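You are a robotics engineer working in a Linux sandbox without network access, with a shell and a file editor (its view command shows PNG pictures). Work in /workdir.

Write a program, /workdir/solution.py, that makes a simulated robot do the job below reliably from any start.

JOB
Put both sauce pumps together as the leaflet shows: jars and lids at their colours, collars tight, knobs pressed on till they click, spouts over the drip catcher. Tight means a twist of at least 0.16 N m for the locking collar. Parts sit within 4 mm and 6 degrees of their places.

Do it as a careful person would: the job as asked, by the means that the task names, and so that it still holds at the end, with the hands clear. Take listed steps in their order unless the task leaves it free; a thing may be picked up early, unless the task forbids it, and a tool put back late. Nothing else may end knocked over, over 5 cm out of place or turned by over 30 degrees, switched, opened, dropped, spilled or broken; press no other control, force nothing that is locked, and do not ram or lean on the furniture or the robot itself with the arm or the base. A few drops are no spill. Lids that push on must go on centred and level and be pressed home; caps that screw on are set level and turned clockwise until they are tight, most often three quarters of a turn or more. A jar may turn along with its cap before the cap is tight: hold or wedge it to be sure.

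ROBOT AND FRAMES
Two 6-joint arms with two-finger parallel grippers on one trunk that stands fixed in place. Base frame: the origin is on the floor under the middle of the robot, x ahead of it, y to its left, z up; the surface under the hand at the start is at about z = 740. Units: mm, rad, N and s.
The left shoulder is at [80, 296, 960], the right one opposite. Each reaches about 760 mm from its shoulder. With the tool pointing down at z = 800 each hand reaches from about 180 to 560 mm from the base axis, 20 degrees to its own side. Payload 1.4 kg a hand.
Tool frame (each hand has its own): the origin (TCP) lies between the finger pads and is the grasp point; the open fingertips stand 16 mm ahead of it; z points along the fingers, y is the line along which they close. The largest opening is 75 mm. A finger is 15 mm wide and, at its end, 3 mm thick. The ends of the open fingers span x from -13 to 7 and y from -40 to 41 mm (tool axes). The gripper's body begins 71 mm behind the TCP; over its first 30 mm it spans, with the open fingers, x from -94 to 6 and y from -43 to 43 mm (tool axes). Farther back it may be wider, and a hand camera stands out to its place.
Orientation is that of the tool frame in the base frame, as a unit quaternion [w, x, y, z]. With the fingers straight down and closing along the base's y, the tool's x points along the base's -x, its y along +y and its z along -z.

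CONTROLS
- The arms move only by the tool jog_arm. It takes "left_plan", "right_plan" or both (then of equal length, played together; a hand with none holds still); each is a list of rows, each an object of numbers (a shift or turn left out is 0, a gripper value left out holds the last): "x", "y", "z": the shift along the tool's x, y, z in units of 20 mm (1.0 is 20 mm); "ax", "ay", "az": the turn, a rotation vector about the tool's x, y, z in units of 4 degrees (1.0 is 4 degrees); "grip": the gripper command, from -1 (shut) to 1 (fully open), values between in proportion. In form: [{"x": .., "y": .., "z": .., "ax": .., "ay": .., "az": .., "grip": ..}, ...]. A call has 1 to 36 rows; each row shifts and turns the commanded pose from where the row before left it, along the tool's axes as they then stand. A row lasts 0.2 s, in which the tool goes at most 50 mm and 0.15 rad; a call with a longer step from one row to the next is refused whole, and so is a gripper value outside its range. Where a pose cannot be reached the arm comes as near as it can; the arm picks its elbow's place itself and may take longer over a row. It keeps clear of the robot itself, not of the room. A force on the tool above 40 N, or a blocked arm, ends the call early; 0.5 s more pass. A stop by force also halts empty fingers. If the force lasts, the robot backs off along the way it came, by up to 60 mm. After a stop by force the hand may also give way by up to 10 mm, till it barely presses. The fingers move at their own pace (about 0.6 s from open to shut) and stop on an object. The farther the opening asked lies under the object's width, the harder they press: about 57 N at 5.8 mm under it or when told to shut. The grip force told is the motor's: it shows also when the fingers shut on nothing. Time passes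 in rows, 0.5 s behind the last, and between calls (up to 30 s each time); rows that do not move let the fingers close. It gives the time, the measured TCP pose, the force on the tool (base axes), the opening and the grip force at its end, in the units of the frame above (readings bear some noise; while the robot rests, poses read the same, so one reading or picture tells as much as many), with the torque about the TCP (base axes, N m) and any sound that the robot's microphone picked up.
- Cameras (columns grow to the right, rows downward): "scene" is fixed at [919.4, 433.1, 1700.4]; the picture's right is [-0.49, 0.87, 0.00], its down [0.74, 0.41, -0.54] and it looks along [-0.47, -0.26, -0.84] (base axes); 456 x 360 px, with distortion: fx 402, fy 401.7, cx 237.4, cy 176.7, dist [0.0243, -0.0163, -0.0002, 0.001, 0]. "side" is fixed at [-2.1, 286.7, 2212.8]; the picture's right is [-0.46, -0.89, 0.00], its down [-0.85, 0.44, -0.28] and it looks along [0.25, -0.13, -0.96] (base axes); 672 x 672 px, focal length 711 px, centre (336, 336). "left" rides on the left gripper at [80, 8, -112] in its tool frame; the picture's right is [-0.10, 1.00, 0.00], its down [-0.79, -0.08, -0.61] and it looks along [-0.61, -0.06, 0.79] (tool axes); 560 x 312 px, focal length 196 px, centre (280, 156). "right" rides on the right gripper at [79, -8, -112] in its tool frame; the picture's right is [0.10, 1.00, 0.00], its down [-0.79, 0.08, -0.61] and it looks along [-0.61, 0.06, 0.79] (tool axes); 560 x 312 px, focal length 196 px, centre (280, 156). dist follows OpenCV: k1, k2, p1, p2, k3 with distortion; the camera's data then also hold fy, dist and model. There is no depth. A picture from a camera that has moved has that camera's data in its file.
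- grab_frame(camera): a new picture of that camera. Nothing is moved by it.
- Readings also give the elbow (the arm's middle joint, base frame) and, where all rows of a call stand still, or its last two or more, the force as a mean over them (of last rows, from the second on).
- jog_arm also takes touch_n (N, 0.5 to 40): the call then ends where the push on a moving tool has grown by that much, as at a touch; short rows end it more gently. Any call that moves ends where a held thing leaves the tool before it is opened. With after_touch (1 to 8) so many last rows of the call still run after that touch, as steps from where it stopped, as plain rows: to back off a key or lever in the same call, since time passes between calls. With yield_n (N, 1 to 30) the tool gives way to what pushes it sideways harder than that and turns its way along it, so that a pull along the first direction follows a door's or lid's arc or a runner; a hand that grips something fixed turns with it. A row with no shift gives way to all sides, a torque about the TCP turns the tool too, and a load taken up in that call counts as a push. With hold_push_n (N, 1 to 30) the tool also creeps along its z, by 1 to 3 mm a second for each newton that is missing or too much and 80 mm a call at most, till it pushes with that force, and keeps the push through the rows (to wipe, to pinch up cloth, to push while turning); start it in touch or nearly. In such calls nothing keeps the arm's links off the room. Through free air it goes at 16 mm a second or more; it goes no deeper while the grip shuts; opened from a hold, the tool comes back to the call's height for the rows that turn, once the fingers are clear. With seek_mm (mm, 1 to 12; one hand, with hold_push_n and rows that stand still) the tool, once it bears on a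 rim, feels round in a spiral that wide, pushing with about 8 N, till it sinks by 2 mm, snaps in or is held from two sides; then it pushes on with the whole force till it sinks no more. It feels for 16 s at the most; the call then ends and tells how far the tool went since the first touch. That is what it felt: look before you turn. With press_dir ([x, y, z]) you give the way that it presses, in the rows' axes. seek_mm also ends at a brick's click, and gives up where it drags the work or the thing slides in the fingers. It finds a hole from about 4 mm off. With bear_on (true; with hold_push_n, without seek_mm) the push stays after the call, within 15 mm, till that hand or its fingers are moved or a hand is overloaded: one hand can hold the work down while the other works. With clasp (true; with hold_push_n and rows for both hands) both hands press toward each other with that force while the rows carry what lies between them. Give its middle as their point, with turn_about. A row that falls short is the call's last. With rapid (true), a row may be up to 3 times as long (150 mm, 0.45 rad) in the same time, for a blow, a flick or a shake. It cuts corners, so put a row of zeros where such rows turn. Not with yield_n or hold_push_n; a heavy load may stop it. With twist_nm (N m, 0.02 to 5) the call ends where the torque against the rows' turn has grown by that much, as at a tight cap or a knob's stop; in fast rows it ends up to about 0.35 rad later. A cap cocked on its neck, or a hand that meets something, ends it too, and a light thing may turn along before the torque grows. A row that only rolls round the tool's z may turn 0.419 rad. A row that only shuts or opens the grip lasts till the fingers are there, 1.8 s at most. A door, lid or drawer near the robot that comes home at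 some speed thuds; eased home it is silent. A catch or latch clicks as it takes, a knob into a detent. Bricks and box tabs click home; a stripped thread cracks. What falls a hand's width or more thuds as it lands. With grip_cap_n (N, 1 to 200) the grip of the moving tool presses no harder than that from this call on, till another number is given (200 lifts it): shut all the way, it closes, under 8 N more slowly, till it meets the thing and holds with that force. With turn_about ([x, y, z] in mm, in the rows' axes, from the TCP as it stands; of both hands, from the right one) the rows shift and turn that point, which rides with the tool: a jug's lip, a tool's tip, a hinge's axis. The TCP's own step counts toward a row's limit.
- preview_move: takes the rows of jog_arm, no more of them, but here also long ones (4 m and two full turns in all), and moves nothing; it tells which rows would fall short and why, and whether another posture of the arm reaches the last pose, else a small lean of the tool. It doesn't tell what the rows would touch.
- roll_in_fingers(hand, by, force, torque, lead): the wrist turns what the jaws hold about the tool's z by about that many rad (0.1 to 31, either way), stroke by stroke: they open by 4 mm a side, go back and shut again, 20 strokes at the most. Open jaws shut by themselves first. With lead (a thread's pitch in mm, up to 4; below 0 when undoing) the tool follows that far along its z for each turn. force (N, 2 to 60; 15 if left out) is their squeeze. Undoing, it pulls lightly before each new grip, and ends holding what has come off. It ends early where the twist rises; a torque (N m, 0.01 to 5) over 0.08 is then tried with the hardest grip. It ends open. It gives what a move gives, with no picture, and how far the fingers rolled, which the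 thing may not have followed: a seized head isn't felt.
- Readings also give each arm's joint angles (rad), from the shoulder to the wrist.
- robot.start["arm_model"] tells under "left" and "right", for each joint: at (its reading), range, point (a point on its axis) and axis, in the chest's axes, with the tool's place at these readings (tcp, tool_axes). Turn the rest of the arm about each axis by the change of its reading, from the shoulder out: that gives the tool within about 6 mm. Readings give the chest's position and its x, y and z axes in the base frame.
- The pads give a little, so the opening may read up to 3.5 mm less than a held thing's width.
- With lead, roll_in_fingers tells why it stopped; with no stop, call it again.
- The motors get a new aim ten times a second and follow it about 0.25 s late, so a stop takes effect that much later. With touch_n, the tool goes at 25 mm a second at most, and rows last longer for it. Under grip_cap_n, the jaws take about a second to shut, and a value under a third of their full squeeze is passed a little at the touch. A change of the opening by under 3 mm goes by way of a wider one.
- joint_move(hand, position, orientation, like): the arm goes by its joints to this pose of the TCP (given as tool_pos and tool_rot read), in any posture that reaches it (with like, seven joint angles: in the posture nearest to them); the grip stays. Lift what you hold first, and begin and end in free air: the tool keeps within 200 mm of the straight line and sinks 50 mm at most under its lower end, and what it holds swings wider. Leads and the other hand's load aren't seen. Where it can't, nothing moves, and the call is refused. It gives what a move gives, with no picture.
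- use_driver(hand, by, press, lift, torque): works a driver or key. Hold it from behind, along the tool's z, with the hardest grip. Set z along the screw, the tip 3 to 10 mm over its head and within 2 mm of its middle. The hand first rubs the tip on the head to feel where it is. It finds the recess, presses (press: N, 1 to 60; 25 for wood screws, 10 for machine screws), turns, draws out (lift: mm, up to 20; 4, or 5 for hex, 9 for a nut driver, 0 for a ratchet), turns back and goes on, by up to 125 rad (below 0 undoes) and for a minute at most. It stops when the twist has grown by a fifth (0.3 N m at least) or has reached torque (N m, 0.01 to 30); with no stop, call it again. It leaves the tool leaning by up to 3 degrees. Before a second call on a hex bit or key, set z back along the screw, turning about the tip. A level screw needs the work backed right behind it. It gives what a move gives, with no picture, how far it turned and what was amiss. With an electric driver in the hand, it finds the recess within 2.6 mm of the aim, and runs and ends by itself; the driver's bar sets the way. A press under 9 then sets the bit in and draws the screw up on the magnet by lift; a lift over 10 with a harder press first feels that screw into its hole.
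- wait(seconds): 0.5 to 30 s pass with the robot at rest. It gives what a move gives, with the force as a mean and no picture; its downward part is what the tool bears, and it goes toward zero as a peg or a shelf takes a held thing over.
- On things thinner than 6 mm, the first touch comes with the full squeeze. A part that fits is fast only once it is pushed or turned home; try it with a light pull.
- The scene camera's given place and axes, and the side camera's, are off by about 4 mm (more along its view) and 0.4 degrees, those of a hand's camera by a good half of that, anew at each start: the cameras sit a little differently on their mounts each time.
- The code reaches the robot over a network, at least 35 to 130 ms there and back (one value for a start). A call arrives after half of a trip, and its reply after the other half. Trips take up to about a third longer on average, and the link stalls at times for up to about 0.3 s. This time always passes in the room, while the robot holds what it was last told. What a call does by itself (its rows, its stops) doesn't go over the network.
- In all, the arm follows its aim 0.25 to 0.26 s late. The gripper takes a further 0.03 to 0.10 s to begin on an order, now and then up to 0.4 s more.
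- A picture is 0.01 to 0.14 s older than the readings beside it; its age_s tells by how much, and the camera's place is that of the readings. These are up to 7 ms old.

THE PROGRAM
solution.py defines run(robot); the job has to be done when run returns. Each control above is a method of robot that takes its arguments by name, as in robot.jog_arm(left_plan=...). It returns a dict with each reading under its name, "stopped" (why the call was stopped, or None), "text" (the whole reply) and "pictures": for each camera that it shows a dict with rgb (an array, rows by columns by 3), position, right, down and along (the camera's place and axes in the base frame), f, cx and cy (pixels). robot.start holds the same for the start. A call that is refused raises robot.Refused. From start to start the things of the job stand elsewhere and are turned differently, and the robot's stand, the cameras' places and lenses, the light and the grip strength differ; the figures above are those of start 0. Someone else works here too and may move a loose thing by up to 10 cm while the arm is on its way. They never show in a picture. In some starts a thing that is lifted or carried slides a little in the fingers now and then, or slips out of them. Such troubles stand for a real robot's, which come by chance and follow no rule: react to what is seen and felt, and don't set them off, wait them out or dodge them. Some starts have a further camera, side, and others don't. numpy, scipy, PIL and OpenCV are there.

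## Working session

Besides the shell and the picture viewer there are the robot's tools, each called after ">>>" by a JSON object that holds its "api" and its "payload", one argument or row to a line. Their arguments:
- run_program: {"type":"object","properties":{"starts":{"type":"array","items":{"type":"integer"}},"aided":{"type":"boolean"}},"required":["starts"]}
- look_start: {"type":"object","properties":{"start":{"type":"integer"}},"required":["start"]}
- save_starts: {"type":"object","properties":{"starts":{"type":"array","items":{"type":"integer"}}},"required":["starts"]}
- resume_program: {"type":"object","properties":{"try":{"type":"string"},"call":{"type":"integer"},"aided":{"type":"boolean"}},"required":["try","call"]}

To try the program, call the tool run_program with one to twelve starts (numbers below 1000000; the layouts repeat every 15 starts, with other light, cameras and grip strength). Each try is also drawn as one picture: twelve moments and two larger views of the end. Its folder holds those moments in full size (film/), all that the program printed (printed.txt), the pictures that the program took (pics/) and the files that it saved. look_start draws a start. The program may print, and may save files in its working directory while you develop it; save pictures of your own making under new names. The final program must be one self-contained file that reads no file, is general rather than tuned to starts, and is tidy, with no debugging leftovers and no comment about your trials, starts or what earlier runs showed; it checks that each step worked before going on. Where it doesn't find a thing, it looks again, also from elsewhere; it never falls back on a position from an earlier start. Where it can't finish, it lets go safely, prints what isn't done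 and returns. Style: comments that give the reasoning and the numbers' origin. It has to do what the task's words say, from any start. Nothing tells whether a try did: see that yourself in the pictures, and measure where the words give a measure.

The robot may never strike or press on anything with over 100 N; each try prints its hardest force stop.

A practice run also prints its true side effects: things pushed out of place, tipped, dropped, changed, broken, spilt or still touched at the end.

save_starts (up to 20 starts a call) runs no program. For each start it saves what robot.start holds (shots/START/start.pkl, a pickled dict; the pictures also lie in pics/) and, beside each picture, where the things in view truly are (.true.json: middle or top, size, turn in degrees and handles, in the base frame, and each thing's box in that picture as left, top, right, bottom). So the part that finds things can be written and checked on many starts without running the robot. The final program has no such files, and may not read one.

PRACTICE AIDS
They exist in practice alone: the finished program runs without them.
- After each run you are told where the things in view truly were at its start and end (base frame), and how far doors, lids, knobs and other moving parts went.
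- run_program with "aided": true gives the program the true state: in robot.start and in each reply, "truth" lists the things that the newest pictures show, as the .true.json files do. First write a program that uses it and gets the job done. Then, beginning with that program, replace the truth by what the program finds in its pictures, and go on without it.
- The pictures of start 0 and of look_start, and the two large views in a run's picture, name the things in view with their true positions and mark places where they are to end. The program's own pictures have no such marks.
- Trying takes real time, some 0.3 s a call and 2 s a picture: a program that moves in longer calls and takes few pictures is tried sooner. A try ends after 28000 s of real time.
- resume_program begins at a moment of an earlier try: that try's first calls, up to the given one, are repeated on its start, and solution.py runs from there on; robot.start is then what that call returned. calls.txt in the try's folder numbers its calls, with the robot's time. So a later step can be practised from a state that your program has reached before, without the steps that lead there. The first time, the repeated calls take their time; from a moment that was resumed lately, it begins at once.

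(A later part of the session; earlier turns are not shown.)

View /workdir/view/a.png

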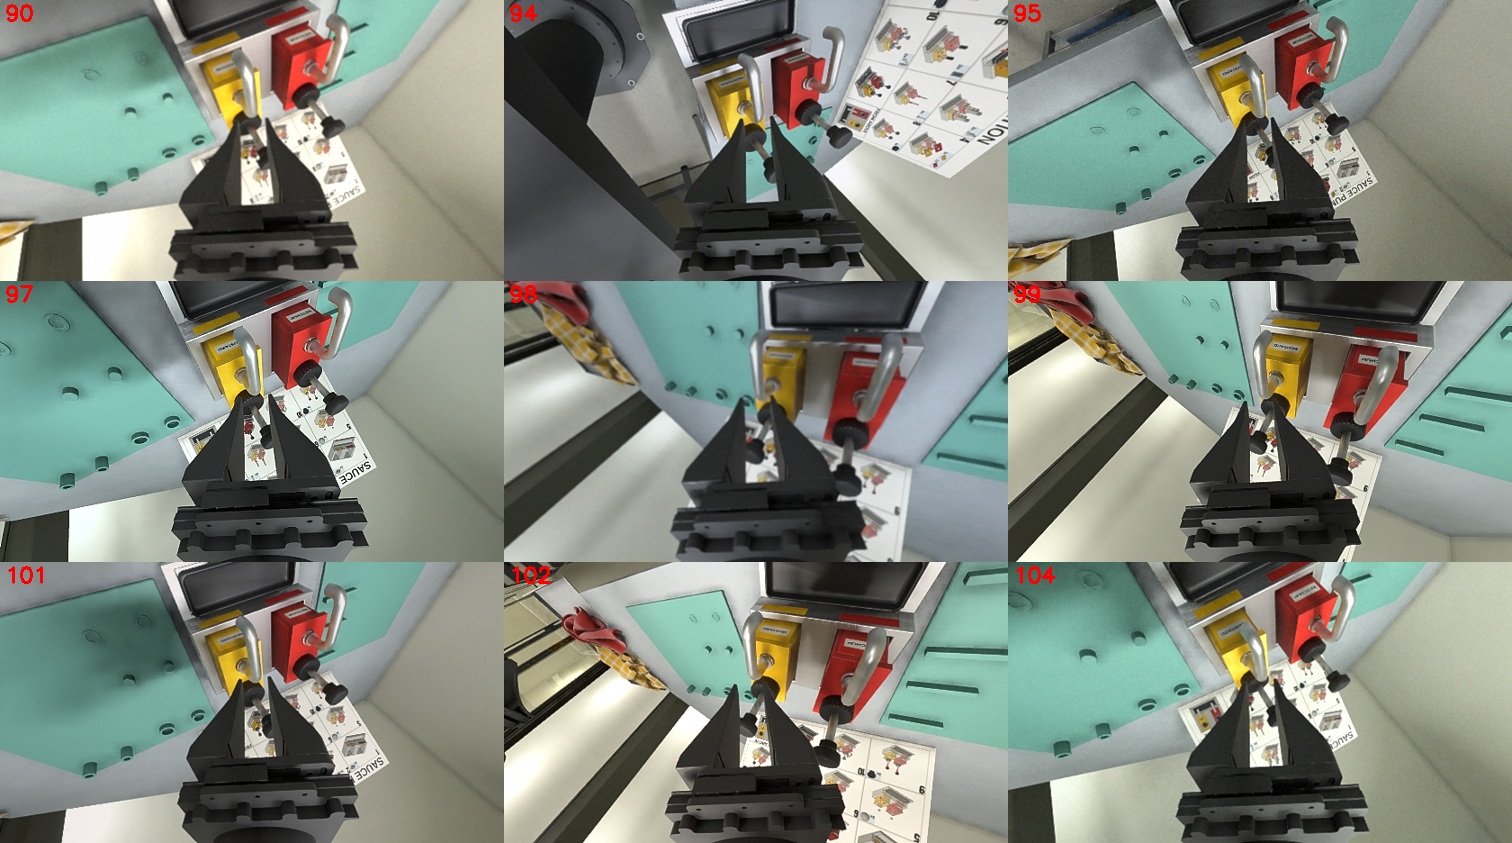

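>>> {"api": "run_program", "payload": {
  "starts": [92,105,106,107,108,109,111,112,115,118]
}}

```text
start 92: the program ran to its end; ended at 1317 s after 760 calls; force stops 0; side effects: none; picture: runs/044_start92/film.png
truly, at the start (base frame, mm): pump stand middle [432.0, 181.0, 766.0], turned -87.0 degrees; drip catcher middle [277.0, 505.0, 757.0], turned -90.0 degrees; red sauce jar middle [365.0, 505.0, 790.0], turned -162.0 degrees; pump body middle [490.0, 655.0, 792.0], turned -79.0 degrees; red jar lid middle [320.0, 345.0, 764.0], turned -90.0 degrees; valve ball middle [325.0, -314.0, 747.0], turned 97.0 degrees; pump spring middle [245.0, 73.0, 750.0], turned -7.0 degrees; pump plunger middle [500.0, -5.0, 792.0], turned -90.0 degrees; pump spout middle [661.0, -211.0, 748.0], turned -14.0 degrees; yellow sauce jar middle [334.0, 685.0, 782.0], turned -6.0 degrees; pump body middle [609.0, 469.0, 792.0], turned -20.0 degrees; yellow jar lid middle [463.0, 345.0, 764.0], turned -90.0 degrees; valve ball middle [280.0, 85.0, 747.0], turned 26.0 degrees; pump spring middle [302.0, 62.0, 750.0], turned -176.0 degrees; pump plunger middle [500.0, -75.0, 792.0], turned -90.0 degrees; pump spout middle [580.0, -342.0, 748.0], turned 50.0 degrees
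truly, at the end (base frame, mm): pump stand middle [383.0, 141.0, 766.0], turned -84.0 degrees; drip catcher middle [323.0, 134.0, 756.0], turned -84.0 degrees; red sauce jar middle [409.0, 193.0, 790.0], turned -84.0 degrees; pump body middle [420.0, 95.0, 804.0], turned -85.0 degrees; red jar lid middle [410.0, 192.0, 837.0], turned -84.0 degrees; valve ball middle [439.0, 96.0, 767.0], turned 131.0 degrees; pump plunger middle [430.0, 194.0, 867.0], turned -31.0 degrees; pump spout middle [350.0, 187.0, 853.0], turned -85.0 degrees; yellow sauce jar middle [419.0, 94.0, 790.0], turned -85.0 degrees; pump body middle [410.0, 192.0, 804.0], turned -84.0 degrees; yellow jar lid middle [419.0, 95.0, 837.0], turned -85.0 degrees; pump spring middle [440.0, 97.0, 800.0], turned 180.0 degrees; pump plunger middle [440.0, 97.0, 867.0], turned -36.0 degrees; pump spout middle [359.0, 90.0, 853.0], turned -85.0 degrees; locking collar middle [430.0, 194.0, 852.0], turned -57.0 degrees; pump knob middle [430.0, 194.0, 913.0], turned -94.0 degrees

start 105: the program ran to its end; ended at 1210 s after 713 calls; force stops 0; side effects: none; picture: runs/044_start105/film.png
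truly, at the start (base frame, mm): pump stand middle [486.0, 165.0, 766.0], turned -90.0 degrees; drip catcher middle [278.0, 525.0, 756.0], turned 87.0 degrees; red sauce jar middle [419.0, 478.0, 790.0], turned -86.0 degrees; pump body middle [596.0, 551.0, 799.0], turned -44.0 degrees; red jar lid middle [370.0, 349.0, 764.0], turned -86.0 degrees; valve ball middle [479.0, -95.0, 755.0], turned 65.0 degrees; pump spring middle [364.0, 69.0, 750.0], turned -178.0 degrees; pump plunger middle [550.0, -5.0, 792.0], turned -90.0 degrees; pump spout middle [468.0, -153.0, 756.0], turned -76.0 degrees; yellow sauce jar middle [413.0, 569.0, 790.0], turned -86.0 degrees; pump body middle [542.0, 435.0, 800.0], turned 87.0 degrees; yellow jar lid middle [513.0, 359.0, 764.0], turned -86.0 degrees; valve ball middle [331.0, 99.0, 747.0], turned -24.0 degrees; pump spring middle [661.0, -107.0, 762.0], turned -80.0 degrees; pump plunger middle [550.0, -75.0, 792.0], turned -90.0 degrees; pump spout middle [588.0, -263.0, 748.0], turned 105.0 degrees
truly, at the end (base frame, mm): pump stand middle [355.0, 132.0, 766.0], turned -87.0 degrees; drip catcher middle [296.0, 128.0, 756.0], turned -87.0 degrees; red sauce jar middle [384.0, 183.0, 790.0], turned -88.0 degrees; pump body middle [391.0, 83.0, 804.0], turned -88.0 degrees; red jar lid middle [384.0, 184.0, 837.0], turned -89.0 degrees; valve ball middle [404.0, 184.0, 767.0], turned 13.0 degrees; pump spring middle [404.0, 184.0, 800.0], turned -7.0 degrees; pump plunger middle [405.0, 183.0, 867.0], turned -22.0 degrees; pump spout middle [324.0, 181.0, 853.0], turned -88.0 degrees; yellow sauce jar middle [390.0, 83.0, 790.0], turned -88.0 degrees; pump body middle [385.0, 183.0, 804.0], turned -89.0 degrees;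 yellow jar lid middle [390.0, 83.0, 837.0], turned -88.0 degrees; valve ball middle [411.0, 84.0, 767.0], turned -138.0 degrees; pump spring middle [411.0, 83.0, 800.0], turned -87.0 degrees; pump plunger middle [411.0, 83.0, 867.0], turned -78.0 degrees; pump spout middle [330.0, 80.0, 853.0], turned -88.0 degrees

start 106: the program ran to its end; ended at 1274 s after 690 calls; force stops 0; side effects: none; picture: runs/044_start106/film.png
truly, at the start (base frame, mm): pump stand middle [558.0, 174.0, 766.0], turned -89.0 degrees; drip catcher middle [377.0, 505.0, 757.0], turned -90.0 degrees; red sauce jar middle [489.0, 528.0, 790.0], turned -19.0 degrees; pump body middle [620.0, 633.0, 797.0], turned 38.0 degrees; red jar lid middle [420.0, 345.0, 764.0], turned -90.0 degrees; valve ball middle [365.0, 114.0, 747.0], turned -93.0 degrees; pump spring middle [360.0, 152.0, 762.0], turned -72.0 degrees; pump plunger middle [600.0, -5.0, 792.0], turned -90.0 degrees; pump spout middle [566.0, -183.0, 756.0], turned 14.0 degrees; yellow sauce jar middle [485.0, 676.0, 782.0], turned 142.0 degrees; pump body middle [671.0, 499.0, 796.0], turned -4.0 degrees; yellow jar lid middle [563.0, 345.0, 764.0], turned -90.0 degrees; valve ball middle [467.0, -23.0, 755.0], turned -2.0 degrees; pump spring middle [495.0, -90.0, 770.0], turned 102.0 degrees; pump plunger middle [600.0, -75.0, 792.0], turned -90.0 degrees; pump spout middle [617.0, -327.0, 748.0], turned 175.0 degrees
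truly, at the end (base frame, mm): pump stand middle [400.0, 164.0, 766.0], turned -87.0 degrees; drip catcher middle [341.0, 159.0, 756.0], turned -87.0 degrees; red sauce jar middle [428.0, 215.0, 790.0], turned -86.0 degrees; pump body middle [620.0, 633.0, 797.0], turned 39.0 degrees; red jar lid middle [420.0, 345.0, 764.0], turned -90.0 degrees; valve ball middle [391.0, -31.0, 755.0], turned 67.0 degrees; pump spring middle [507.0, 419.0, 770.0], turned -171.0 degrees; pump plunger middle [600.0, -5.0, 792.0], turned -90.0 degrees; pump spout middle [566.0, -183.0, 756.0], turned 14.0 degrees; yellow sauce jar middle [587.0, 540.0, 775.0], turned -8.0 degrees; pump body middle [671.0, 499.0, 796.0], turned -4.0 degrees; yellow jar lid middle [563.0, 345.0, 764.0], turned -90.0 degrees; valve ball middle [467.0, -23.0, 755.0], turned -2.0 degrees; pump spring middle [495.0, -90.0, 770.0], turned 102.0 degrees; pump plunger middle [600.0, -75.0, 792.0], turned -90.0 degrees; pump spout middle [617.0, -327.0, 748.0], turned 175.0 degrees
Not done: yellow jar (yellow), body (red), body (yellow), red lid (red), yellow lid (yellow), ball (red), ball (yellow), spring (red), spring (yellow), plunger (red), plunger (yellow), collar (red), collar (yellow), knob (red), knob (yellow), spout (red), spout (yellow); no way was found to move the yellow jar

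start 107: the program ran to its end; ended at 1383 s after 797 calls; force stops 0; side effects: none; picture: runs/044_start107/film.png
truly, at the start (base frame, mm): pump stand middle [432.0, 181.0, 766.0], turned -87.0 degrees; drip catcher middle [277.0, 505.0, 757.0], turned -90.0 degrees; red sauce jar middle [365.0, 505.0, 790.0], turned -162.0 degrees; pump body middle [490.0, 655.0, 792.0], turned -79.0 degrees; red jar lid middle [320.0, 345.0, 764.0], turned -90.0 degrees; valve ball middle [325.0, -314.0, 747.0], turned 97.0 degrees; pump spring middle [245.0, 73.0, 750.0], turned -7.0 degrees; pump plunger middle [500.0, -5.0, 792.0], turned -90.0 degrees; pump spout middle [661.0, -211.0, 748.0], turned -14.0 degrees; yellow sauce jar middle [334.0, 685.0, 782.0], turned -6.0 degrees; pump body middle [609.0, 469.0, 792.0], turned -20.0 degrees; yellow jar lid middle [463.0, 345.0, 764.0], turned -90.0 degrees; valve ball middle [280.0, 85.0, 747.0], turned 26.0 degrees; pump spring middle [302.0, 62.0, 750.0], turned -176.0 degrees; pump plunger middle [500.0, -75.0, 792.0], turned -90.0 degrees; pump spout middle [580.0, -342.0, 748.0], turned 50.0 degrees
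truly, at the end (base frame, mm): pump stand middle [379.0, 141.0, 766.0], turned -85.0 degrees; drip catcher middle [320.0, 135.0, 756.0], turned 95.0 degrees; red sauce jar middle [406.0, 194.0, 790.0], turned -86.0 degrees; pump body middle [407.0, 193.0, 804.0], turned -87.0 degrees; red jar lid middle [406.0, 193.0, 837.0], turned -88.0 degrees; valve ball middle [434.0, 96.0, 767.0], turned 128.0 degrees; pump spring middle [427.0, 195.0, 800.0], turned 33.0 degrees; pump plunger middle [428.0, 194.0, 867.0], turned -79.0 degrees; pump spout middle [347.0, 190.0, 853.0], turned -86.0 degrees; yellow sauce jar middle [414.0, 94.0, 790.0], turned -86.0 degrees; pump body middle [415.0, 94.0, 804.0], turned -86.0 degrees; yellow jar lid middle [414.0, 94.0, 837.0], turned -87.0 degrees; valve ball middle [426.0, 194.0, 767.0], turned -29.0 degrees; pump spring middle [435.0, 96.0, 800.0], turned 120.0 degrees; pump plunger middle [435.0, 96.0, 867.0], turned -49.0 degrees; pump spout middle [355.0, 90.0, 853.0], turned -86.0 degrees

start 108: the program ran to its end; ended at 1210 s after 724 calls; force stops 0; side effects: none; picture: runs/044_start108/film.png
truly, at the start (base frame, mm): pump stand middle [488.0, 107.0, 766.0], turned -97.0 degrees; drip catcher middle [336.0, 548.0, 757.0], turned 91.0 degrees; red sauce jar middle [427.0, 420.0, 790.0], turned -90.0 degrees; pump body middle [676.0, 631.0, 792.0], turned 41.0 degrees; red jar lid middle [370.0, 295.0, 764.0], turned -90.0 degrees; valve ball middle [505.0, -38.0, 755.0], turned 101.0 degrees; pump spring middle [349.0, 199.0, 762.0], turned 138.0 degrees; pump plunger middle [550.0, -55.0, 792.0], turned -90.0 degrees; pump spout middle [498.0, -176.0, 756.0], turned -173.0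 degrees; yellow sauce jar middle [485.0, 603.0, 782.0], turned -107.0 degrees; pump body middle [611.0, 434.0, 798.0], turned 124.0 degrees; yellow jar lid middle [513.0, 295.0, 764.0], turned -90.0 degrees; valve ball middle [280.0, 23.0, 747.0], turned 148.0 degrees; pump spring middle [314.0, 147.0, 762.0], turned -35.0 degrees; pump plunger middle [550.0, -125.0, 792.0], turned -90.0 degrees; pump spout middle [583.0, -277.0, 752.0], turned 122.0 degrees
truly, at the end (base frame, mm): pump stand middle [357.0, 98.0, 766.0], turned -94.0 degrees; drip catcher middle [297.0, 101.0, 756.0], turned -94.0 degrees; red sauce jar middle [392.0, 146.0, 790.0], turned -95.0 degrees; pump body middle [385.0, 45.0, 804.0], turned -95.0 degrees; red jar lid middle [392.0, 146.0, 837.0], turned -96.0 degrees; valve ball middle [413.0, 144.0, 767.0], turned 73.0 degrees; pump spring middle [413.0, 144.0, 800.0], turned 29.0 degrees; pump plunger middle [413.0, 144.0, 867.0], turned -24.0 degrees; pump spout middle [332.0, 151.0, 853.0], turned -95.0 degrees; yellow sauce jar middle [384.0, 46.0, 790.0], turned -95.0 degrees; pump body middle [393.0, 146.0, 804.0], turned -96.0 degrees; yellow jar lid middle [384.0, 46.0, 837.0], turned -95.0 degrees; valve ball middle [404.0, 43.0, 767.0], turned -81.0 degrees; pump spring middle [404.0, 43.0, 800.0], turned 30.0 degrees; pump plunger middle [404.0, 43.0, 867.0], turned -99.0 degrees; pump spout middle [324.0, 50.0, 853.0], turned -95.0 degrees

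start 109: the program ran to its end; ended at 1174 s after 730 calls; force stops 0; side effects: none; picture: runs/044_start109/film.png
truly, at the start (base frame, mm): pump stand middle [521.0, 51.0, 766.0], turned -175.0 degrees; drip catcher middle [377.0, 405.0, 757.0], turned -90.0 degrees; red sauce jar middle [477.0, 333.0, 790.0], turned 104.0 degrees; pump body middle [704.0, 566.0, 792.0], turned 158.0 degrees; red jar lid middle [420.0, 245.0, 764.0], turned -90.0 degrees; valve ball middle [504.0, -297.0, 755.0], turned -96.0 degrees; pump spring middle [505.0, -157.0, 770.0], turned -100.0 degrees; pump plunger middle [600.0, -105.0, 792.0], turned -90.0 degrees; pump spout middle [577.0, -265.0, 782.0], turned -90.0 degrees; yellow sauce jar middle [521.0, 507.0, 790.0], turned 123.0 degrees; pump body middle [634.0, 367.0, 800.0], turned -172.0 degrees; yellow jar lid middle [563.0, 245.0, 764.0], turned -90.0 degrees; valve ball middle [356.0, -212.0, 755.0], turned 100.0 degrees; pump spring middle [313.0, -245.0, 762.0], turned 88.0 degrees; pump plunger middle [600.0, -175.0, 792.0], turned -90.0 degrees; pump spout middle [643.0, -308.0, 752.0], turned 158.0 degrees
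truly, at the end (base frame, mm): pump stand middle [383.0, 84.0, 766.0], turned -173.0 degrees; drip catcher middle [377.0, 143.0, 756.0], turned -173.0 degrees; red sauce jar middle [437.0, 59.0, 790.0], turned 6.0 degrees; pump body middle [339.0, 45.0, 804.0], turned -174.0 degrees; red jar lid middle [438.0, 59.0, 837.0], turned -174.0 degrees; valve ball middle [341.0, 25.0, 767.0], turned 27.0 degrees; pump spring middle [440.0, 39.0, 800.0], turned 65.0 degrees; pump plunger middle [440.0, 39.0, 867.0], turned -106.0 degrees; pump spout middle [433.0, 119.0, 853.0], turned -176.0 degrees; yellow sauce jar middle [338.0, 46.0, 790.0], turned 6.0 degrees; pump body middle [438.0, 59.0, 804.0], turned -174.0 degrees; yellow jar lid middle [338.0, 46.0, 837.0], turned -174.0 degrees; valve ball middle [439.0, 38.0, 767.0], turned -24.0 degrees; pump spring middle [341.0, 26.0, 800.0], turned 27.0 degrees; pump plunger middle [341.0, 26.0, 867.0], turned -123.0 degrees; pump spout middle [333.0, 106.0, 853.0], turned -175.0 degrees

start 111: the program ran to its end; ended at 1299 s after 779 calls; force stops 0; side effects: none; picture: runs/044_start111/film.png
truly, at the start (base frame, mm): pump stand middle [402.0, 169.0, 766.0], turned -90.0 degrees; drip catcher middle [261.0, 534.0, 757.0], turned -95.0 degrees; red sauce jar middle [358.0, 491.0, 790.0], turned -95.0 degrees; pump body middle [486.0, 604.0, 800.0], turned -23.0 degrees; red jar lid middle [291.0, 371.0, 764.0], turned -95.0 degrees; valve ball middle [491.0, -247.0, 755.0], turned -66.0 degrees; pump spring middle [451.0, -105.0, 770.0], turned 59.0 degrees; pump plunger middle [500.0, -5.0, 792.0], turned -90.0 degrees; pump spout middle [561.0, -181.0, 752.0], turned -167.0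 degrees; yellow sauce jar middle [365.0, 583.0, 790.0], turned -95.0 degrees; pump body middle [497.0, 485.0, 800.0], turned 167.0 degrees; yellow jar lid middle [434.0, 360.0, 764.0], turned -95.0 degrees; valve ball middle [426.0, -11.0, 755.0], turned -84.0 degrees; pump spring middle [212.0, -165.0, 762.0], turned -80.0 degrees; pump plunger middle [500.0, -75.0, 792.0], turned -90.0 degrees; pump spout middle [406.0, -314.0, 748.0], turned -55.0 degrees
truly, at the end (base frame, mm): pump stand middle [354.0, 140.0, 766.0], turned -87.0 degrees; drip catcher middle [295.0, 135.0, 756.0], turned -87.0 degrees; red sauce jar middle [382.0, 192.0, 790.0], turned -88.0 degrees; pump body middle [386.0, 92.0, 804.0], turned -87.0 degrees; red jar lid middle [381.0, 191.0, 837.0], turned -87.0 degrees; pump spring middle [401.0, 192.0, 800.0], turned 60.0 degrees; pump plunger middle [401.0, 193.0, 867.0], turned -117.0 degrees; pump spout middle [320.0, 189.0, 853.0], turned -87.0 degrees; yellow sauce jar middle [387.0, 92.0, 790.0], turned -87.0 degrees; pump body middle [381.0, 192.0, 804.0], turned -87.0 degrees; yellow jar lid middle [387.0, 91.0, 837.0], turned -87.0 degrees; valve ball middle [401.0, 192.0, 767.0], turned -38.0 degrees; pump spring middle [406.0, 93.0, 800.0], turned -161.0 degrees; pump plunger middle [407.0, 93.0, 867.0], turned 7.0 degrees; pump spout middle [326.0, 90.0, 853.0], turned -89.0 degrees; locking collar middle [401.0, 193.0, 852.0], turned 162.0 degrees

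start 112: the program ran to its end; ended at 1121 s after 676 calls; force stops 0; side effects: none; picture: runs/044_start112/film.png
truly, at the start (base frame, mm): pump stand middle [437.0, 67.0, 766.0], turned -93.0 degrees; drip catcher middle [256.0, 412.0, 757.0], turned -103.0 degrees; red sauce jar middle [384.0, 382.0, 790.0], turned -93.0 degrees; pump body middle [506.0, 412.0, 800.0], turned -170.0 degrees; red jar lid middle [321.0, 260.0, 764.0], turned -93.0 degrees; pump spring middle [230.0, -296.0, 762.0], turned 163.0 degrees; pump plunger middle [500.0, -105.0, 792.0], turned -90.0 degrees; pump spout middle [557.0, -296.0, 756.0], turned -69.0 degrees; yellow sauce jar middle [423.0, 547.0, 782.0], turned 95.0 degrees; pump body middle [596.0, 355.0, 792.0], turned -152.0 degrees; yellow jar lid middle [464.0, 253.0, 764.0], turned -93.0 degrees; valve ball middle [486.0, -415.0, 747.0], turned -9.0 degrees; pump spring middle [268.0, -410.0, 750.0], turned -4.0 degrees; pump plunger middle [500.0, -175.0, 792.0], turned -90.0 degrees; pump spout middle [616.0, -403.0, 748.0], turned -115.0 degrees; locking collar middle [328.0, -256.0, 757.0], turned -114.0 degrees
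truly, at the end (base frame, mm): pump stand middle [346.0, 91.0, 766.0], turned -93.0 degrees; drip catcher middle [287.0, 92.0, 756.0], turned 87.0 degrees; red sauce jar middle [381.0, 139.0, 790.0], turned -94.0 degrees; pump body middle [381.0, 139.0, 804.0], turned -95.0 degrees; red jar lid middle [381.0, 139.0, 837.0], turned -95.0 degrees; pump spring middle [401.0, 138.0, 800.0], turned 126.0 degrees; pump plunger middle [402.0, 138.0, 867.0], turned -146.0 degrees; pump spout middle [321.0, 145.0, 853.0], turned -96.0 degrees; yellow sauce jar middle [376.0, 39.0, 790.0], turned 87.0 degrees; pump body middle [377.0, 39.0, 804.0], turned -92.0 degrees; yellow jar lid middle [376.0, 39.0, 837.0], turned -92.0 degrees; valve ball middle [397.0, 39.0, 767.0], turned -22.0 degrees; pump spring middle [396.0, 39.0, 800.0], turned 31.0 degrees; pump plunger middle [397.0, 39.0, 867.0], turned -149.0 degrees; pump spout middle [316.0, 41.0, 853.0], turned -91.0 degrees; locking collar middle [401.0, 138.0, 852.0], turned 150.0 degrees

start 115: the program ran to its end; ended at 1434 s after 816 calls; force stops 0; side effects: none; picture: runs/044_start115/film.png
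truly, at the start (base frame, mm): pump stand middle [497.0, 76.0, 766.0], turned -90.0 degrees; drip catcher middle [298.0, 396.0, 757.0], turned -94.0 degrees; red sauce jar middle [400.0, 371.0, 790.0], turned 94.0 degrees; pump body middle [662.0, 373.0, 792.0], turned -134.0 degrees; red jar lid middle [370.0, 245.0, 764.0], turned -90.0 degrees; valve ball middle [337.0, -259.0, 755.0], turned 154.0 degrees; pump spring middle [419.0, -147.0, 770.0], turned -91.0 degrees; pump plunger middle [555.0, -102.0, 792.0], turned -90.0 degrees; pump spout middle [504.0, -276.0, 756.0], turned -72.0 degrees; yellow sauce jar middle [534.0, 554.0, 782.0], turned -103.0 degrees; pump body middle [539.0, 370.0, 800.0], turned -90.0 degrees; yellow jar lid middle [513.0, 245.0, 764.0], turned -90.0 degrees; valve ball middle [523.0, -219.0, 755.0], turned -137.0 degrees; pump spring middle [358.0, 117.0, 762.0], turned -3.0 degrees; pump plunger middle [555.0, -172.0, 792.0], turned -90.0 degrees; pump spout middle [472.0, -463.0, 748.0], turned -7.0 degrees
truly, at the end (base frame, mm): pump stand middle [352.0, 97.0, 766.0], turned -91.0 degrees; drip catcher middle [291.0, 97.0, 756.0], turned -91.0 degrees; red sauce jar middle [384.0, 146.0, 790.0], turned 88.0 degrees; pump body middle [383.0, 45.0, 804.0], turned -92.0 degrees; red jar lid middle [385.0, 147.0, 837.0], turned -93.0 degrees; valve ball middle [404.0, 44.0, 767.0], turned 168.0 degrees; pump spring middle [406.0, 146.0, 800.0], turned -29.0 degrees; pump plunger middle [405.0, 146.0, 867.0], turned -104.0 degrees; pump spout middle [325.0, 148.0, 853.0], turned -91.0 degrees; yellow sauce jar middle [383.0, 46.0, 790.0], turned -92.0 degrees; pump body middle [385.0, 146.0, 804.0], turned -92.0 degrees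; yellow jar lid middle [382.0, 44.0, 837.0], turned -92.0 degrees; valve ball middle [406.0, 146.0, 767.0], turned 60.0 degrees; pump plunger middle [403.0, 45.0, 867.0], turned -80.0 degrees; pump spout middle [323.0, 46.0, 853.0], turned -91.0 degrees; locking collar middle [405.0, 146.0, 852.0], turned -174.0 degrees

start 118: the program ran to its end; ended at 1251 s after 694 calls; force stops 0; side effects: none; picture: runs/044_start118/film.png
truly, at the start (base frame, mm): pump stand middle [296.0, 118.0, 766.0], turned -18.0 degrees; drip catcher middle [183.0, 488.0, 755.0], turned 87.0 degrees; red sauce jar middle [327.0, 420.0, 790.0], turned -90.0 degrees; pump body middle [606.0, 552.0, 792.0], turned 152.0 degrees; red jar lid middle [270.0, 295.0, 764.0], turned -90.0 degrees; valve ball middle [174.0, -32.0, 747.0], turned -65.0 degrees; pump spring middle [220.0, -382.0, 762.0], turned 52.0 degrees; pump plunger middle [450.0, -55.0, 792.0], turned -90.0 degrees; pump spout middle [505.0, -190.0, 754.0], turned 164.0 degrees; yellow sauce jar middle [288.0, 636.0, 782.0], turned -71.0 degrees; pump body middle [484.0, 437.0, 800.0], turned 152.0 degrees; yellow jar lid middle [413.0, 295.0, 764.0], turned -90.0 degrees; valve ball middle [266.0, -60.0, 755.0], turned -174.0 degrees; pump spring middle [498.0, 159.0, 762.0], turned -12.0 degrees; pump plunger middle [450.0, -125.0, 792.0], turned -90.0 degrees; pump spout middle [483.0, -320.0, 750.0], turned 121.0 degrees
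truly, at the end (base frame, mm): pump stand middle [296.0, 118.0, 766.0], turned -18.0 degrees; drip catcher middle [276.0, 61.0, 756.0], turned -19.0 degrees; red sauce jar middle [259.0, 163.0, 790.0], turned 161.0 degrees; pump body middle [354.0, 130.0, 804.0], turned -19.0 degrees; red jar lid middle [258.0, 163.0, 837.0], turned -19.0 degrees; valve ball middle [264.0, 181.0, 767.0], turned -93.0 degrees; pump spring middle [360.0, 149.0, 800.0], turned 173.0 degrees; pump plunger middle [265.0, 182.0, 867.0], turned -8.0 degrees; pump spout middle [238.0, 106.0, 853.0], turned -19.0 degrees; yellow sauce jar middle [353.0, 132.0, 790.0], turned 161.0 degrees; pump body middle [258.0, 163.0, 804.0], turned -19.0 degrees; yellow jar lid middle [354.0, 131.0, 837.0], turned -19.0 degrees; valve ball middle [359.0, 150.0, 767.0], turned -143.0 degrees; pump spring middle [264.0, 181.0, 800.0], turned -110.0 degrees; pump plunger middle [360.0, 149.0, 867.0], turned -153.0 degrees; pump spout middle [336.0, 72.0, 853.0], turned -14.0 degrees
```

```bash
cd /workdir; grep -E 'LEG|TROUB|FOUND|SITS|<<' runs/044_start106/log.txt | cut -c1-230 | head -48; for s in 92 105 107 108 109 111 112 115 118; do echo "== $s"; grep -E 'TROUB|YAWS' runs/044_start$s/log.txt | cut -c1-150; done
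```

```text
  40   55 FOUND in 28 missing [] loose redjar(492,527)t0 yellowjar(489,676)t0 redlid(422,343)t0 yellowlid(564,342)t0 stand(560,172)t0 catcher(379,505)t0 body(624,633)t6 body(674,498)t15 collar(329,-204)t15 collar(365,-136)t1 knob(
  40   55 LEG spring [361.1 148.8 762.4] left False False 0.00 20.20
  45   89 TROUBLE the spring was lost from sight 
  83  136 FOUND in 9 missing [] loose redjar(493,527)t0 yellowjar(489,676)t0 redlid(422,344)t0 yellowlid(565,344)t1 stand(560,172)t0 catcher(380,505)t0 body(624,632)t6 body(674,497)t15 collar(329,-203)t15 collar(365,-136)t2 knob(4
  83  136 LEG ball [365.9 112.1 747.1] left False False 0.20 13.80
 100  172 LEG spring [361.2 149.8 762.3] left False False 0.20 20.20
 130  212 LEG catcher [380.4 505.1 748.6] left True False 1.10 2.00
 150  245 SITS 0.62 257.54 [0.6 1.6 0.2][0.1 1.5 0.2]
 150  245 LEG red jar [492.8 527.3 748.9] left True False 0.30 53.40
 172  271 SITS 0.48 326.89 [ 0.8  1.7 -1.1][ 0.7 -0.1 -0.2]
 172  271 LEG yellow jar [489.2 675.2 740.4] left True False 1.00 53.40
 185  288    << jog_arm {'stopped': 'stopped in row 8 (left hand): the held thing left the tool'}
 185  288 TROUBLE the left arm was stopped: stopped in row 8 (left hand): the held thing left the tool; the commanded pose is now the measured one 
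 186  290 TROUBLE the yellow jar was dropped 
 225  338 FOUND in 13 missing [] loose redlid(422,344)t0 yellowlid(566,343)t0 stand(402,163)t0 body(624,632)t6 body(674,497)t15 collar(329,-203)t15 collar(365,-136)t1 knob(476,-360)t0 knob(487,-176)t0 plunger(601,-7)t0 plunger(601
 225  338 TROUBLE no way was found to move the yellow jar 
 262  416 FOUND in 16 missing [] loose redlid(423,344)t0 yellowlid(566,343)t0 stand(402,163)t0 body(625,632)t6 body(675,497)t15 collar(329,-203)t15 collar(365,-136)t1 knob(475,-360)t0 knob(487,-176)t0 plunger(601,-7)t0 plunger(601
 262  416 LEG yellow jar [513.7 543.1 775.4] left False False 6.60 2.40
 274  449    << jog_arm {'stopped': 'stopped in row 5 (left hand): the arm was blocked'}
 274  449 TROUBLE the left arm was stopped: stopped in row 5 (left hand): the arm was blocked; the commanded pose is now the measured one 
 312  501 FOUND in 17 missing [] loose redlid(423,344)t0 yellowlid(565,342)t1 stand(402,163)t0 body(625,632)t6 body(675,497)t15 collar(329,-203)t15 collar(365,-135)t3 knob(475,-359)t0 knob(486,-176)t0 plunger(601,-7)t0 plunger(601
 312  501 LEG yellow jar [566.3 534.5 774. ] left False False 6.80 2.40
 315  527    << jog_arm {'stopped': 'stopped in row 20 (left hand): the arm was blocked'}
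 315  527 TROUBLE the left arm was stopped: stopped in row 20 (left hand): the arm was blocked; the commanded pose is now the measured one 
 351  578 FOUND in 8 missing [] loose redlid(423,344)t0 yellowlid(566,343)t1 stand(402,163)t0 body(625,632)t6 body(676,497)t15 collar(329,-203)t15 collar(365,-136)t0 knob(475,-359)t0 knob(486,-176)t1 plunger(601,-8)t0 plunger(601,
 351  578 LEG yellow jar [567.3 533.6 774.9] left False False 7.90 2.40
 361  602 TROUBLE the yellow jar was lost from sight 
 399  651 FOUND in 12 missing [] loose redlid(423,344)t1 yellowlid(566,344)t1 stand(401,163)t0 body(675,496)t15 collar(329,-203)t15 collar(365,-136)t1 knob(475,-360)t1 knob(486,-176)t1 plunger(601,-8)t0 plunger(601,-78)t0 spout(61
 399  651 LEG yellow jar [580.8 530.5 773.9] left False False 8.50 2.40
 413  682 TROUBLE the yellow jar was lost from sight 
 449  730 FOUND in 35 missing ['body'] loose redlid(423,344)t1 yellowlid(566,342)t1 stand(402,163)t1 body(675,497)t15 collar(329,-203)t15 collar(365,-136)t2 knob(475,-359)t1 knob(486,-175)t1 plunger(601,-7)t0 plunger(601,-77)t0 sp
 449  730 TROUBLE no way was found to move the yellow jar 
 484  805 FOUND in 22 missing [] loose redlid(423,344)t1 yellowlid(570,343)t1 stand(401,163)t0 body(675,497)t15 collar(329,-203)t16 collar(365,-137)t2 knob(475,-359)t1 knob(486,-176)t1 plunger(601,-8)t0 plunger(601,-78)t0 spout(61
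 484  805 TROUBLE no way was found to move the yellow jar 
 523  881 FOUND in 31 missing [] loose redlid(423,344)t0 yellowlid(566,343)t1 stand(401,165)t0 body(675,497)t15 collar(329,-203)t16 collar(365,-136)t1 knob(475,-359)t1 knob(486,-176)t1 plunger(601,-8)t0 plunger(601,-78)t0 spout(61
 523  881 LEG yellow jar [626.3 550.1 773.6] left False False 7.00 2.40
 527  918 TROUBLE the yellow jar lies otherwise than planned for 
 527  918 TROUBLE no way was found to move the yellow jar 
 565  998 FOUND in 31 missing [] loose redlid(423,343)t0 yellowlid(565,343)t1 stand(402,162)t0 body(675,495)t15 collar(329,-203)t16 collar(365,-136)t3 knob(475,-359)t1 knob(486,-176)t1 plunger(601,-8)t0 plunger(601,-78)t0 spout(61
 565  998 TROUBLE no way was found to move the yellow jar 
 604 1076 FOUND in 49 missing [] loose redlid(423,344)t0 yellowlid(566,343)t1 stand(402,163)t0 collar(329,-203)t16 collar(365,-136)t1 knob(475,-359)t1 knob(486,-175)t1 plunger(601,-7)t0 plunger(601,-77)t0 spout(615,-330)t100 spout
 604 1076 LEG yellow jar [628.7 554.2 773.1] left False False 7.80 2.40
 612 1117 TROUBLE the yellow jar was lost from sight 
 650 1168 FOUND in 44 missing [] loose redlid(423,344)t0 yellowlid(567,344)t1 stand(402,163)t0 collar(329,-204)t16 collar(365,-136)t0 knob(475,-359)t1 knob(486,-176)t2 plunger(602,-7)t0 plunger(601,-78)t0 spout(614,-330)t99 spout(
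 650 1168 TROUBLE no way was found to move the yellow jar 
 689 1246 FOUND in 27 missing [] loose redlid(423,344)t0 yellowlid(566,343)t1 stand(402,163)t0 collar(329,-204)t16 collar(365,-136)t1 knob(475,-359)t1 knob(486,-176)t2 plunger(602,-8)t0 plunger(601,-78)t0 spout(615,-330)t99 spout(
== 92
 178  308 TROUBLE the body lies otherwise than planned for 
 456  768 TROUBLE the collar was lost from sight 
 760 1316 YAWS stand -84.7 red jar -86.6 body -85.4 red lid -85.2 spout -85.7 yellow jar -85.4 body -85.6 yellow lid -85.7 spout -86.7 catcher -84.5
== 105
 111  199 TROUBLE the red jar was lost from sight 
 713 1210 YAWS stand -87.6 yellow jar -88.4 body -88.5 yellow lid -88.5 spout -89.8 catcher -87.8 red jar -89.3 body -89.2 red lid -89.4 spout -89.9
== 107
 140  287 TROUBLE the catcher would not go in 
 212  399 TROUBLE the body lies otherwise than planned for 
 236  430 TROUBLE no body is to be seen 
 797 1382 YAWS stand -85.1 red jar -86.6 body -87.4 red lid -87.5 spout -87.5 yellow jar -86.4 body -86.4 yellow lid -86.4 spout -87.1 catcher -85.7
== 108
 724 1210 YAWS stand -94.0 red jar -95.3 body -95.5 red lid -95.7 spout -96.1 yellow jar -94.8 body -94.8 yellow lid -95.0 spout -95.4 catcher -94.0
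== 109
 612  995 TROUBLE the spout was lost from sight 
 730 1174 YAWS stand -172.4 red jar -173.7 body -173.4 red lid -174.1 spout -173.9 yellow jar -173.1 body -173.8 yellow lid -173.7 spout -174.0 catche
== 111
  45   87 TROUBLE the stand was lost from sight 
  98  170 TROUBLE the left arm was stopped: stopped in row 20 (left hand): the arm was blocked; the commanded pose is now the measured one 
 273  412 TROUBLE the left arm was stopped: stopped in row 10 (left hand): the held thing left the tool; the commanded pose is now the measured one 
 274  414 TROUBLE the yellow lid was dropped 
 446  691 TROUBLE the plunger does not sit right 
 450  697 TROUBLE the plunger lies otherwise than planned for 
 779 1299 YAWS stand -87.5 red jar -86.7 body -87.7 red lid -88.7 spout -86.3 yellow jar -88.4 body -88.6 spout -88.9 yellow lid -88.0 catcher -87.7
== 112
 595 1008 TROUBLE the spout lies otherwise than planned for 
 676 1121 YAWS stand -92.7 red jar -92.5 body -93.9 red lid -94.2 spout -94.4 yellow jar -92.6 body -92.6 yellow lid -92.6 spout -92.6 catcher -92.6
== 115
 492  814 TROUBLE the right arm was stopped: stopped in row 10 (right hand): the held thing left the tool; the commanded pose is now the measured one 
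 493  816 TROUBLE the collar was dropped 
 694 1217 TROUBLE the knob would not go in 
 816 1434 YAWS stand -92.0 red jar -93.5 body -93.5 red lid -93.5 spout -93.7 yellow jar -93.6 body -92.7 yellow lid -92.5 spout -93.3 catcher -92.2
== 118
 694 1251 YAWS stand -18.2 red jar -18.5 body -19.1 red lid -20.1 spout -20.1 yellow jar -19.6 body -18.6 yellow lid -18.8 spout -16.2 catcher -18.1
```

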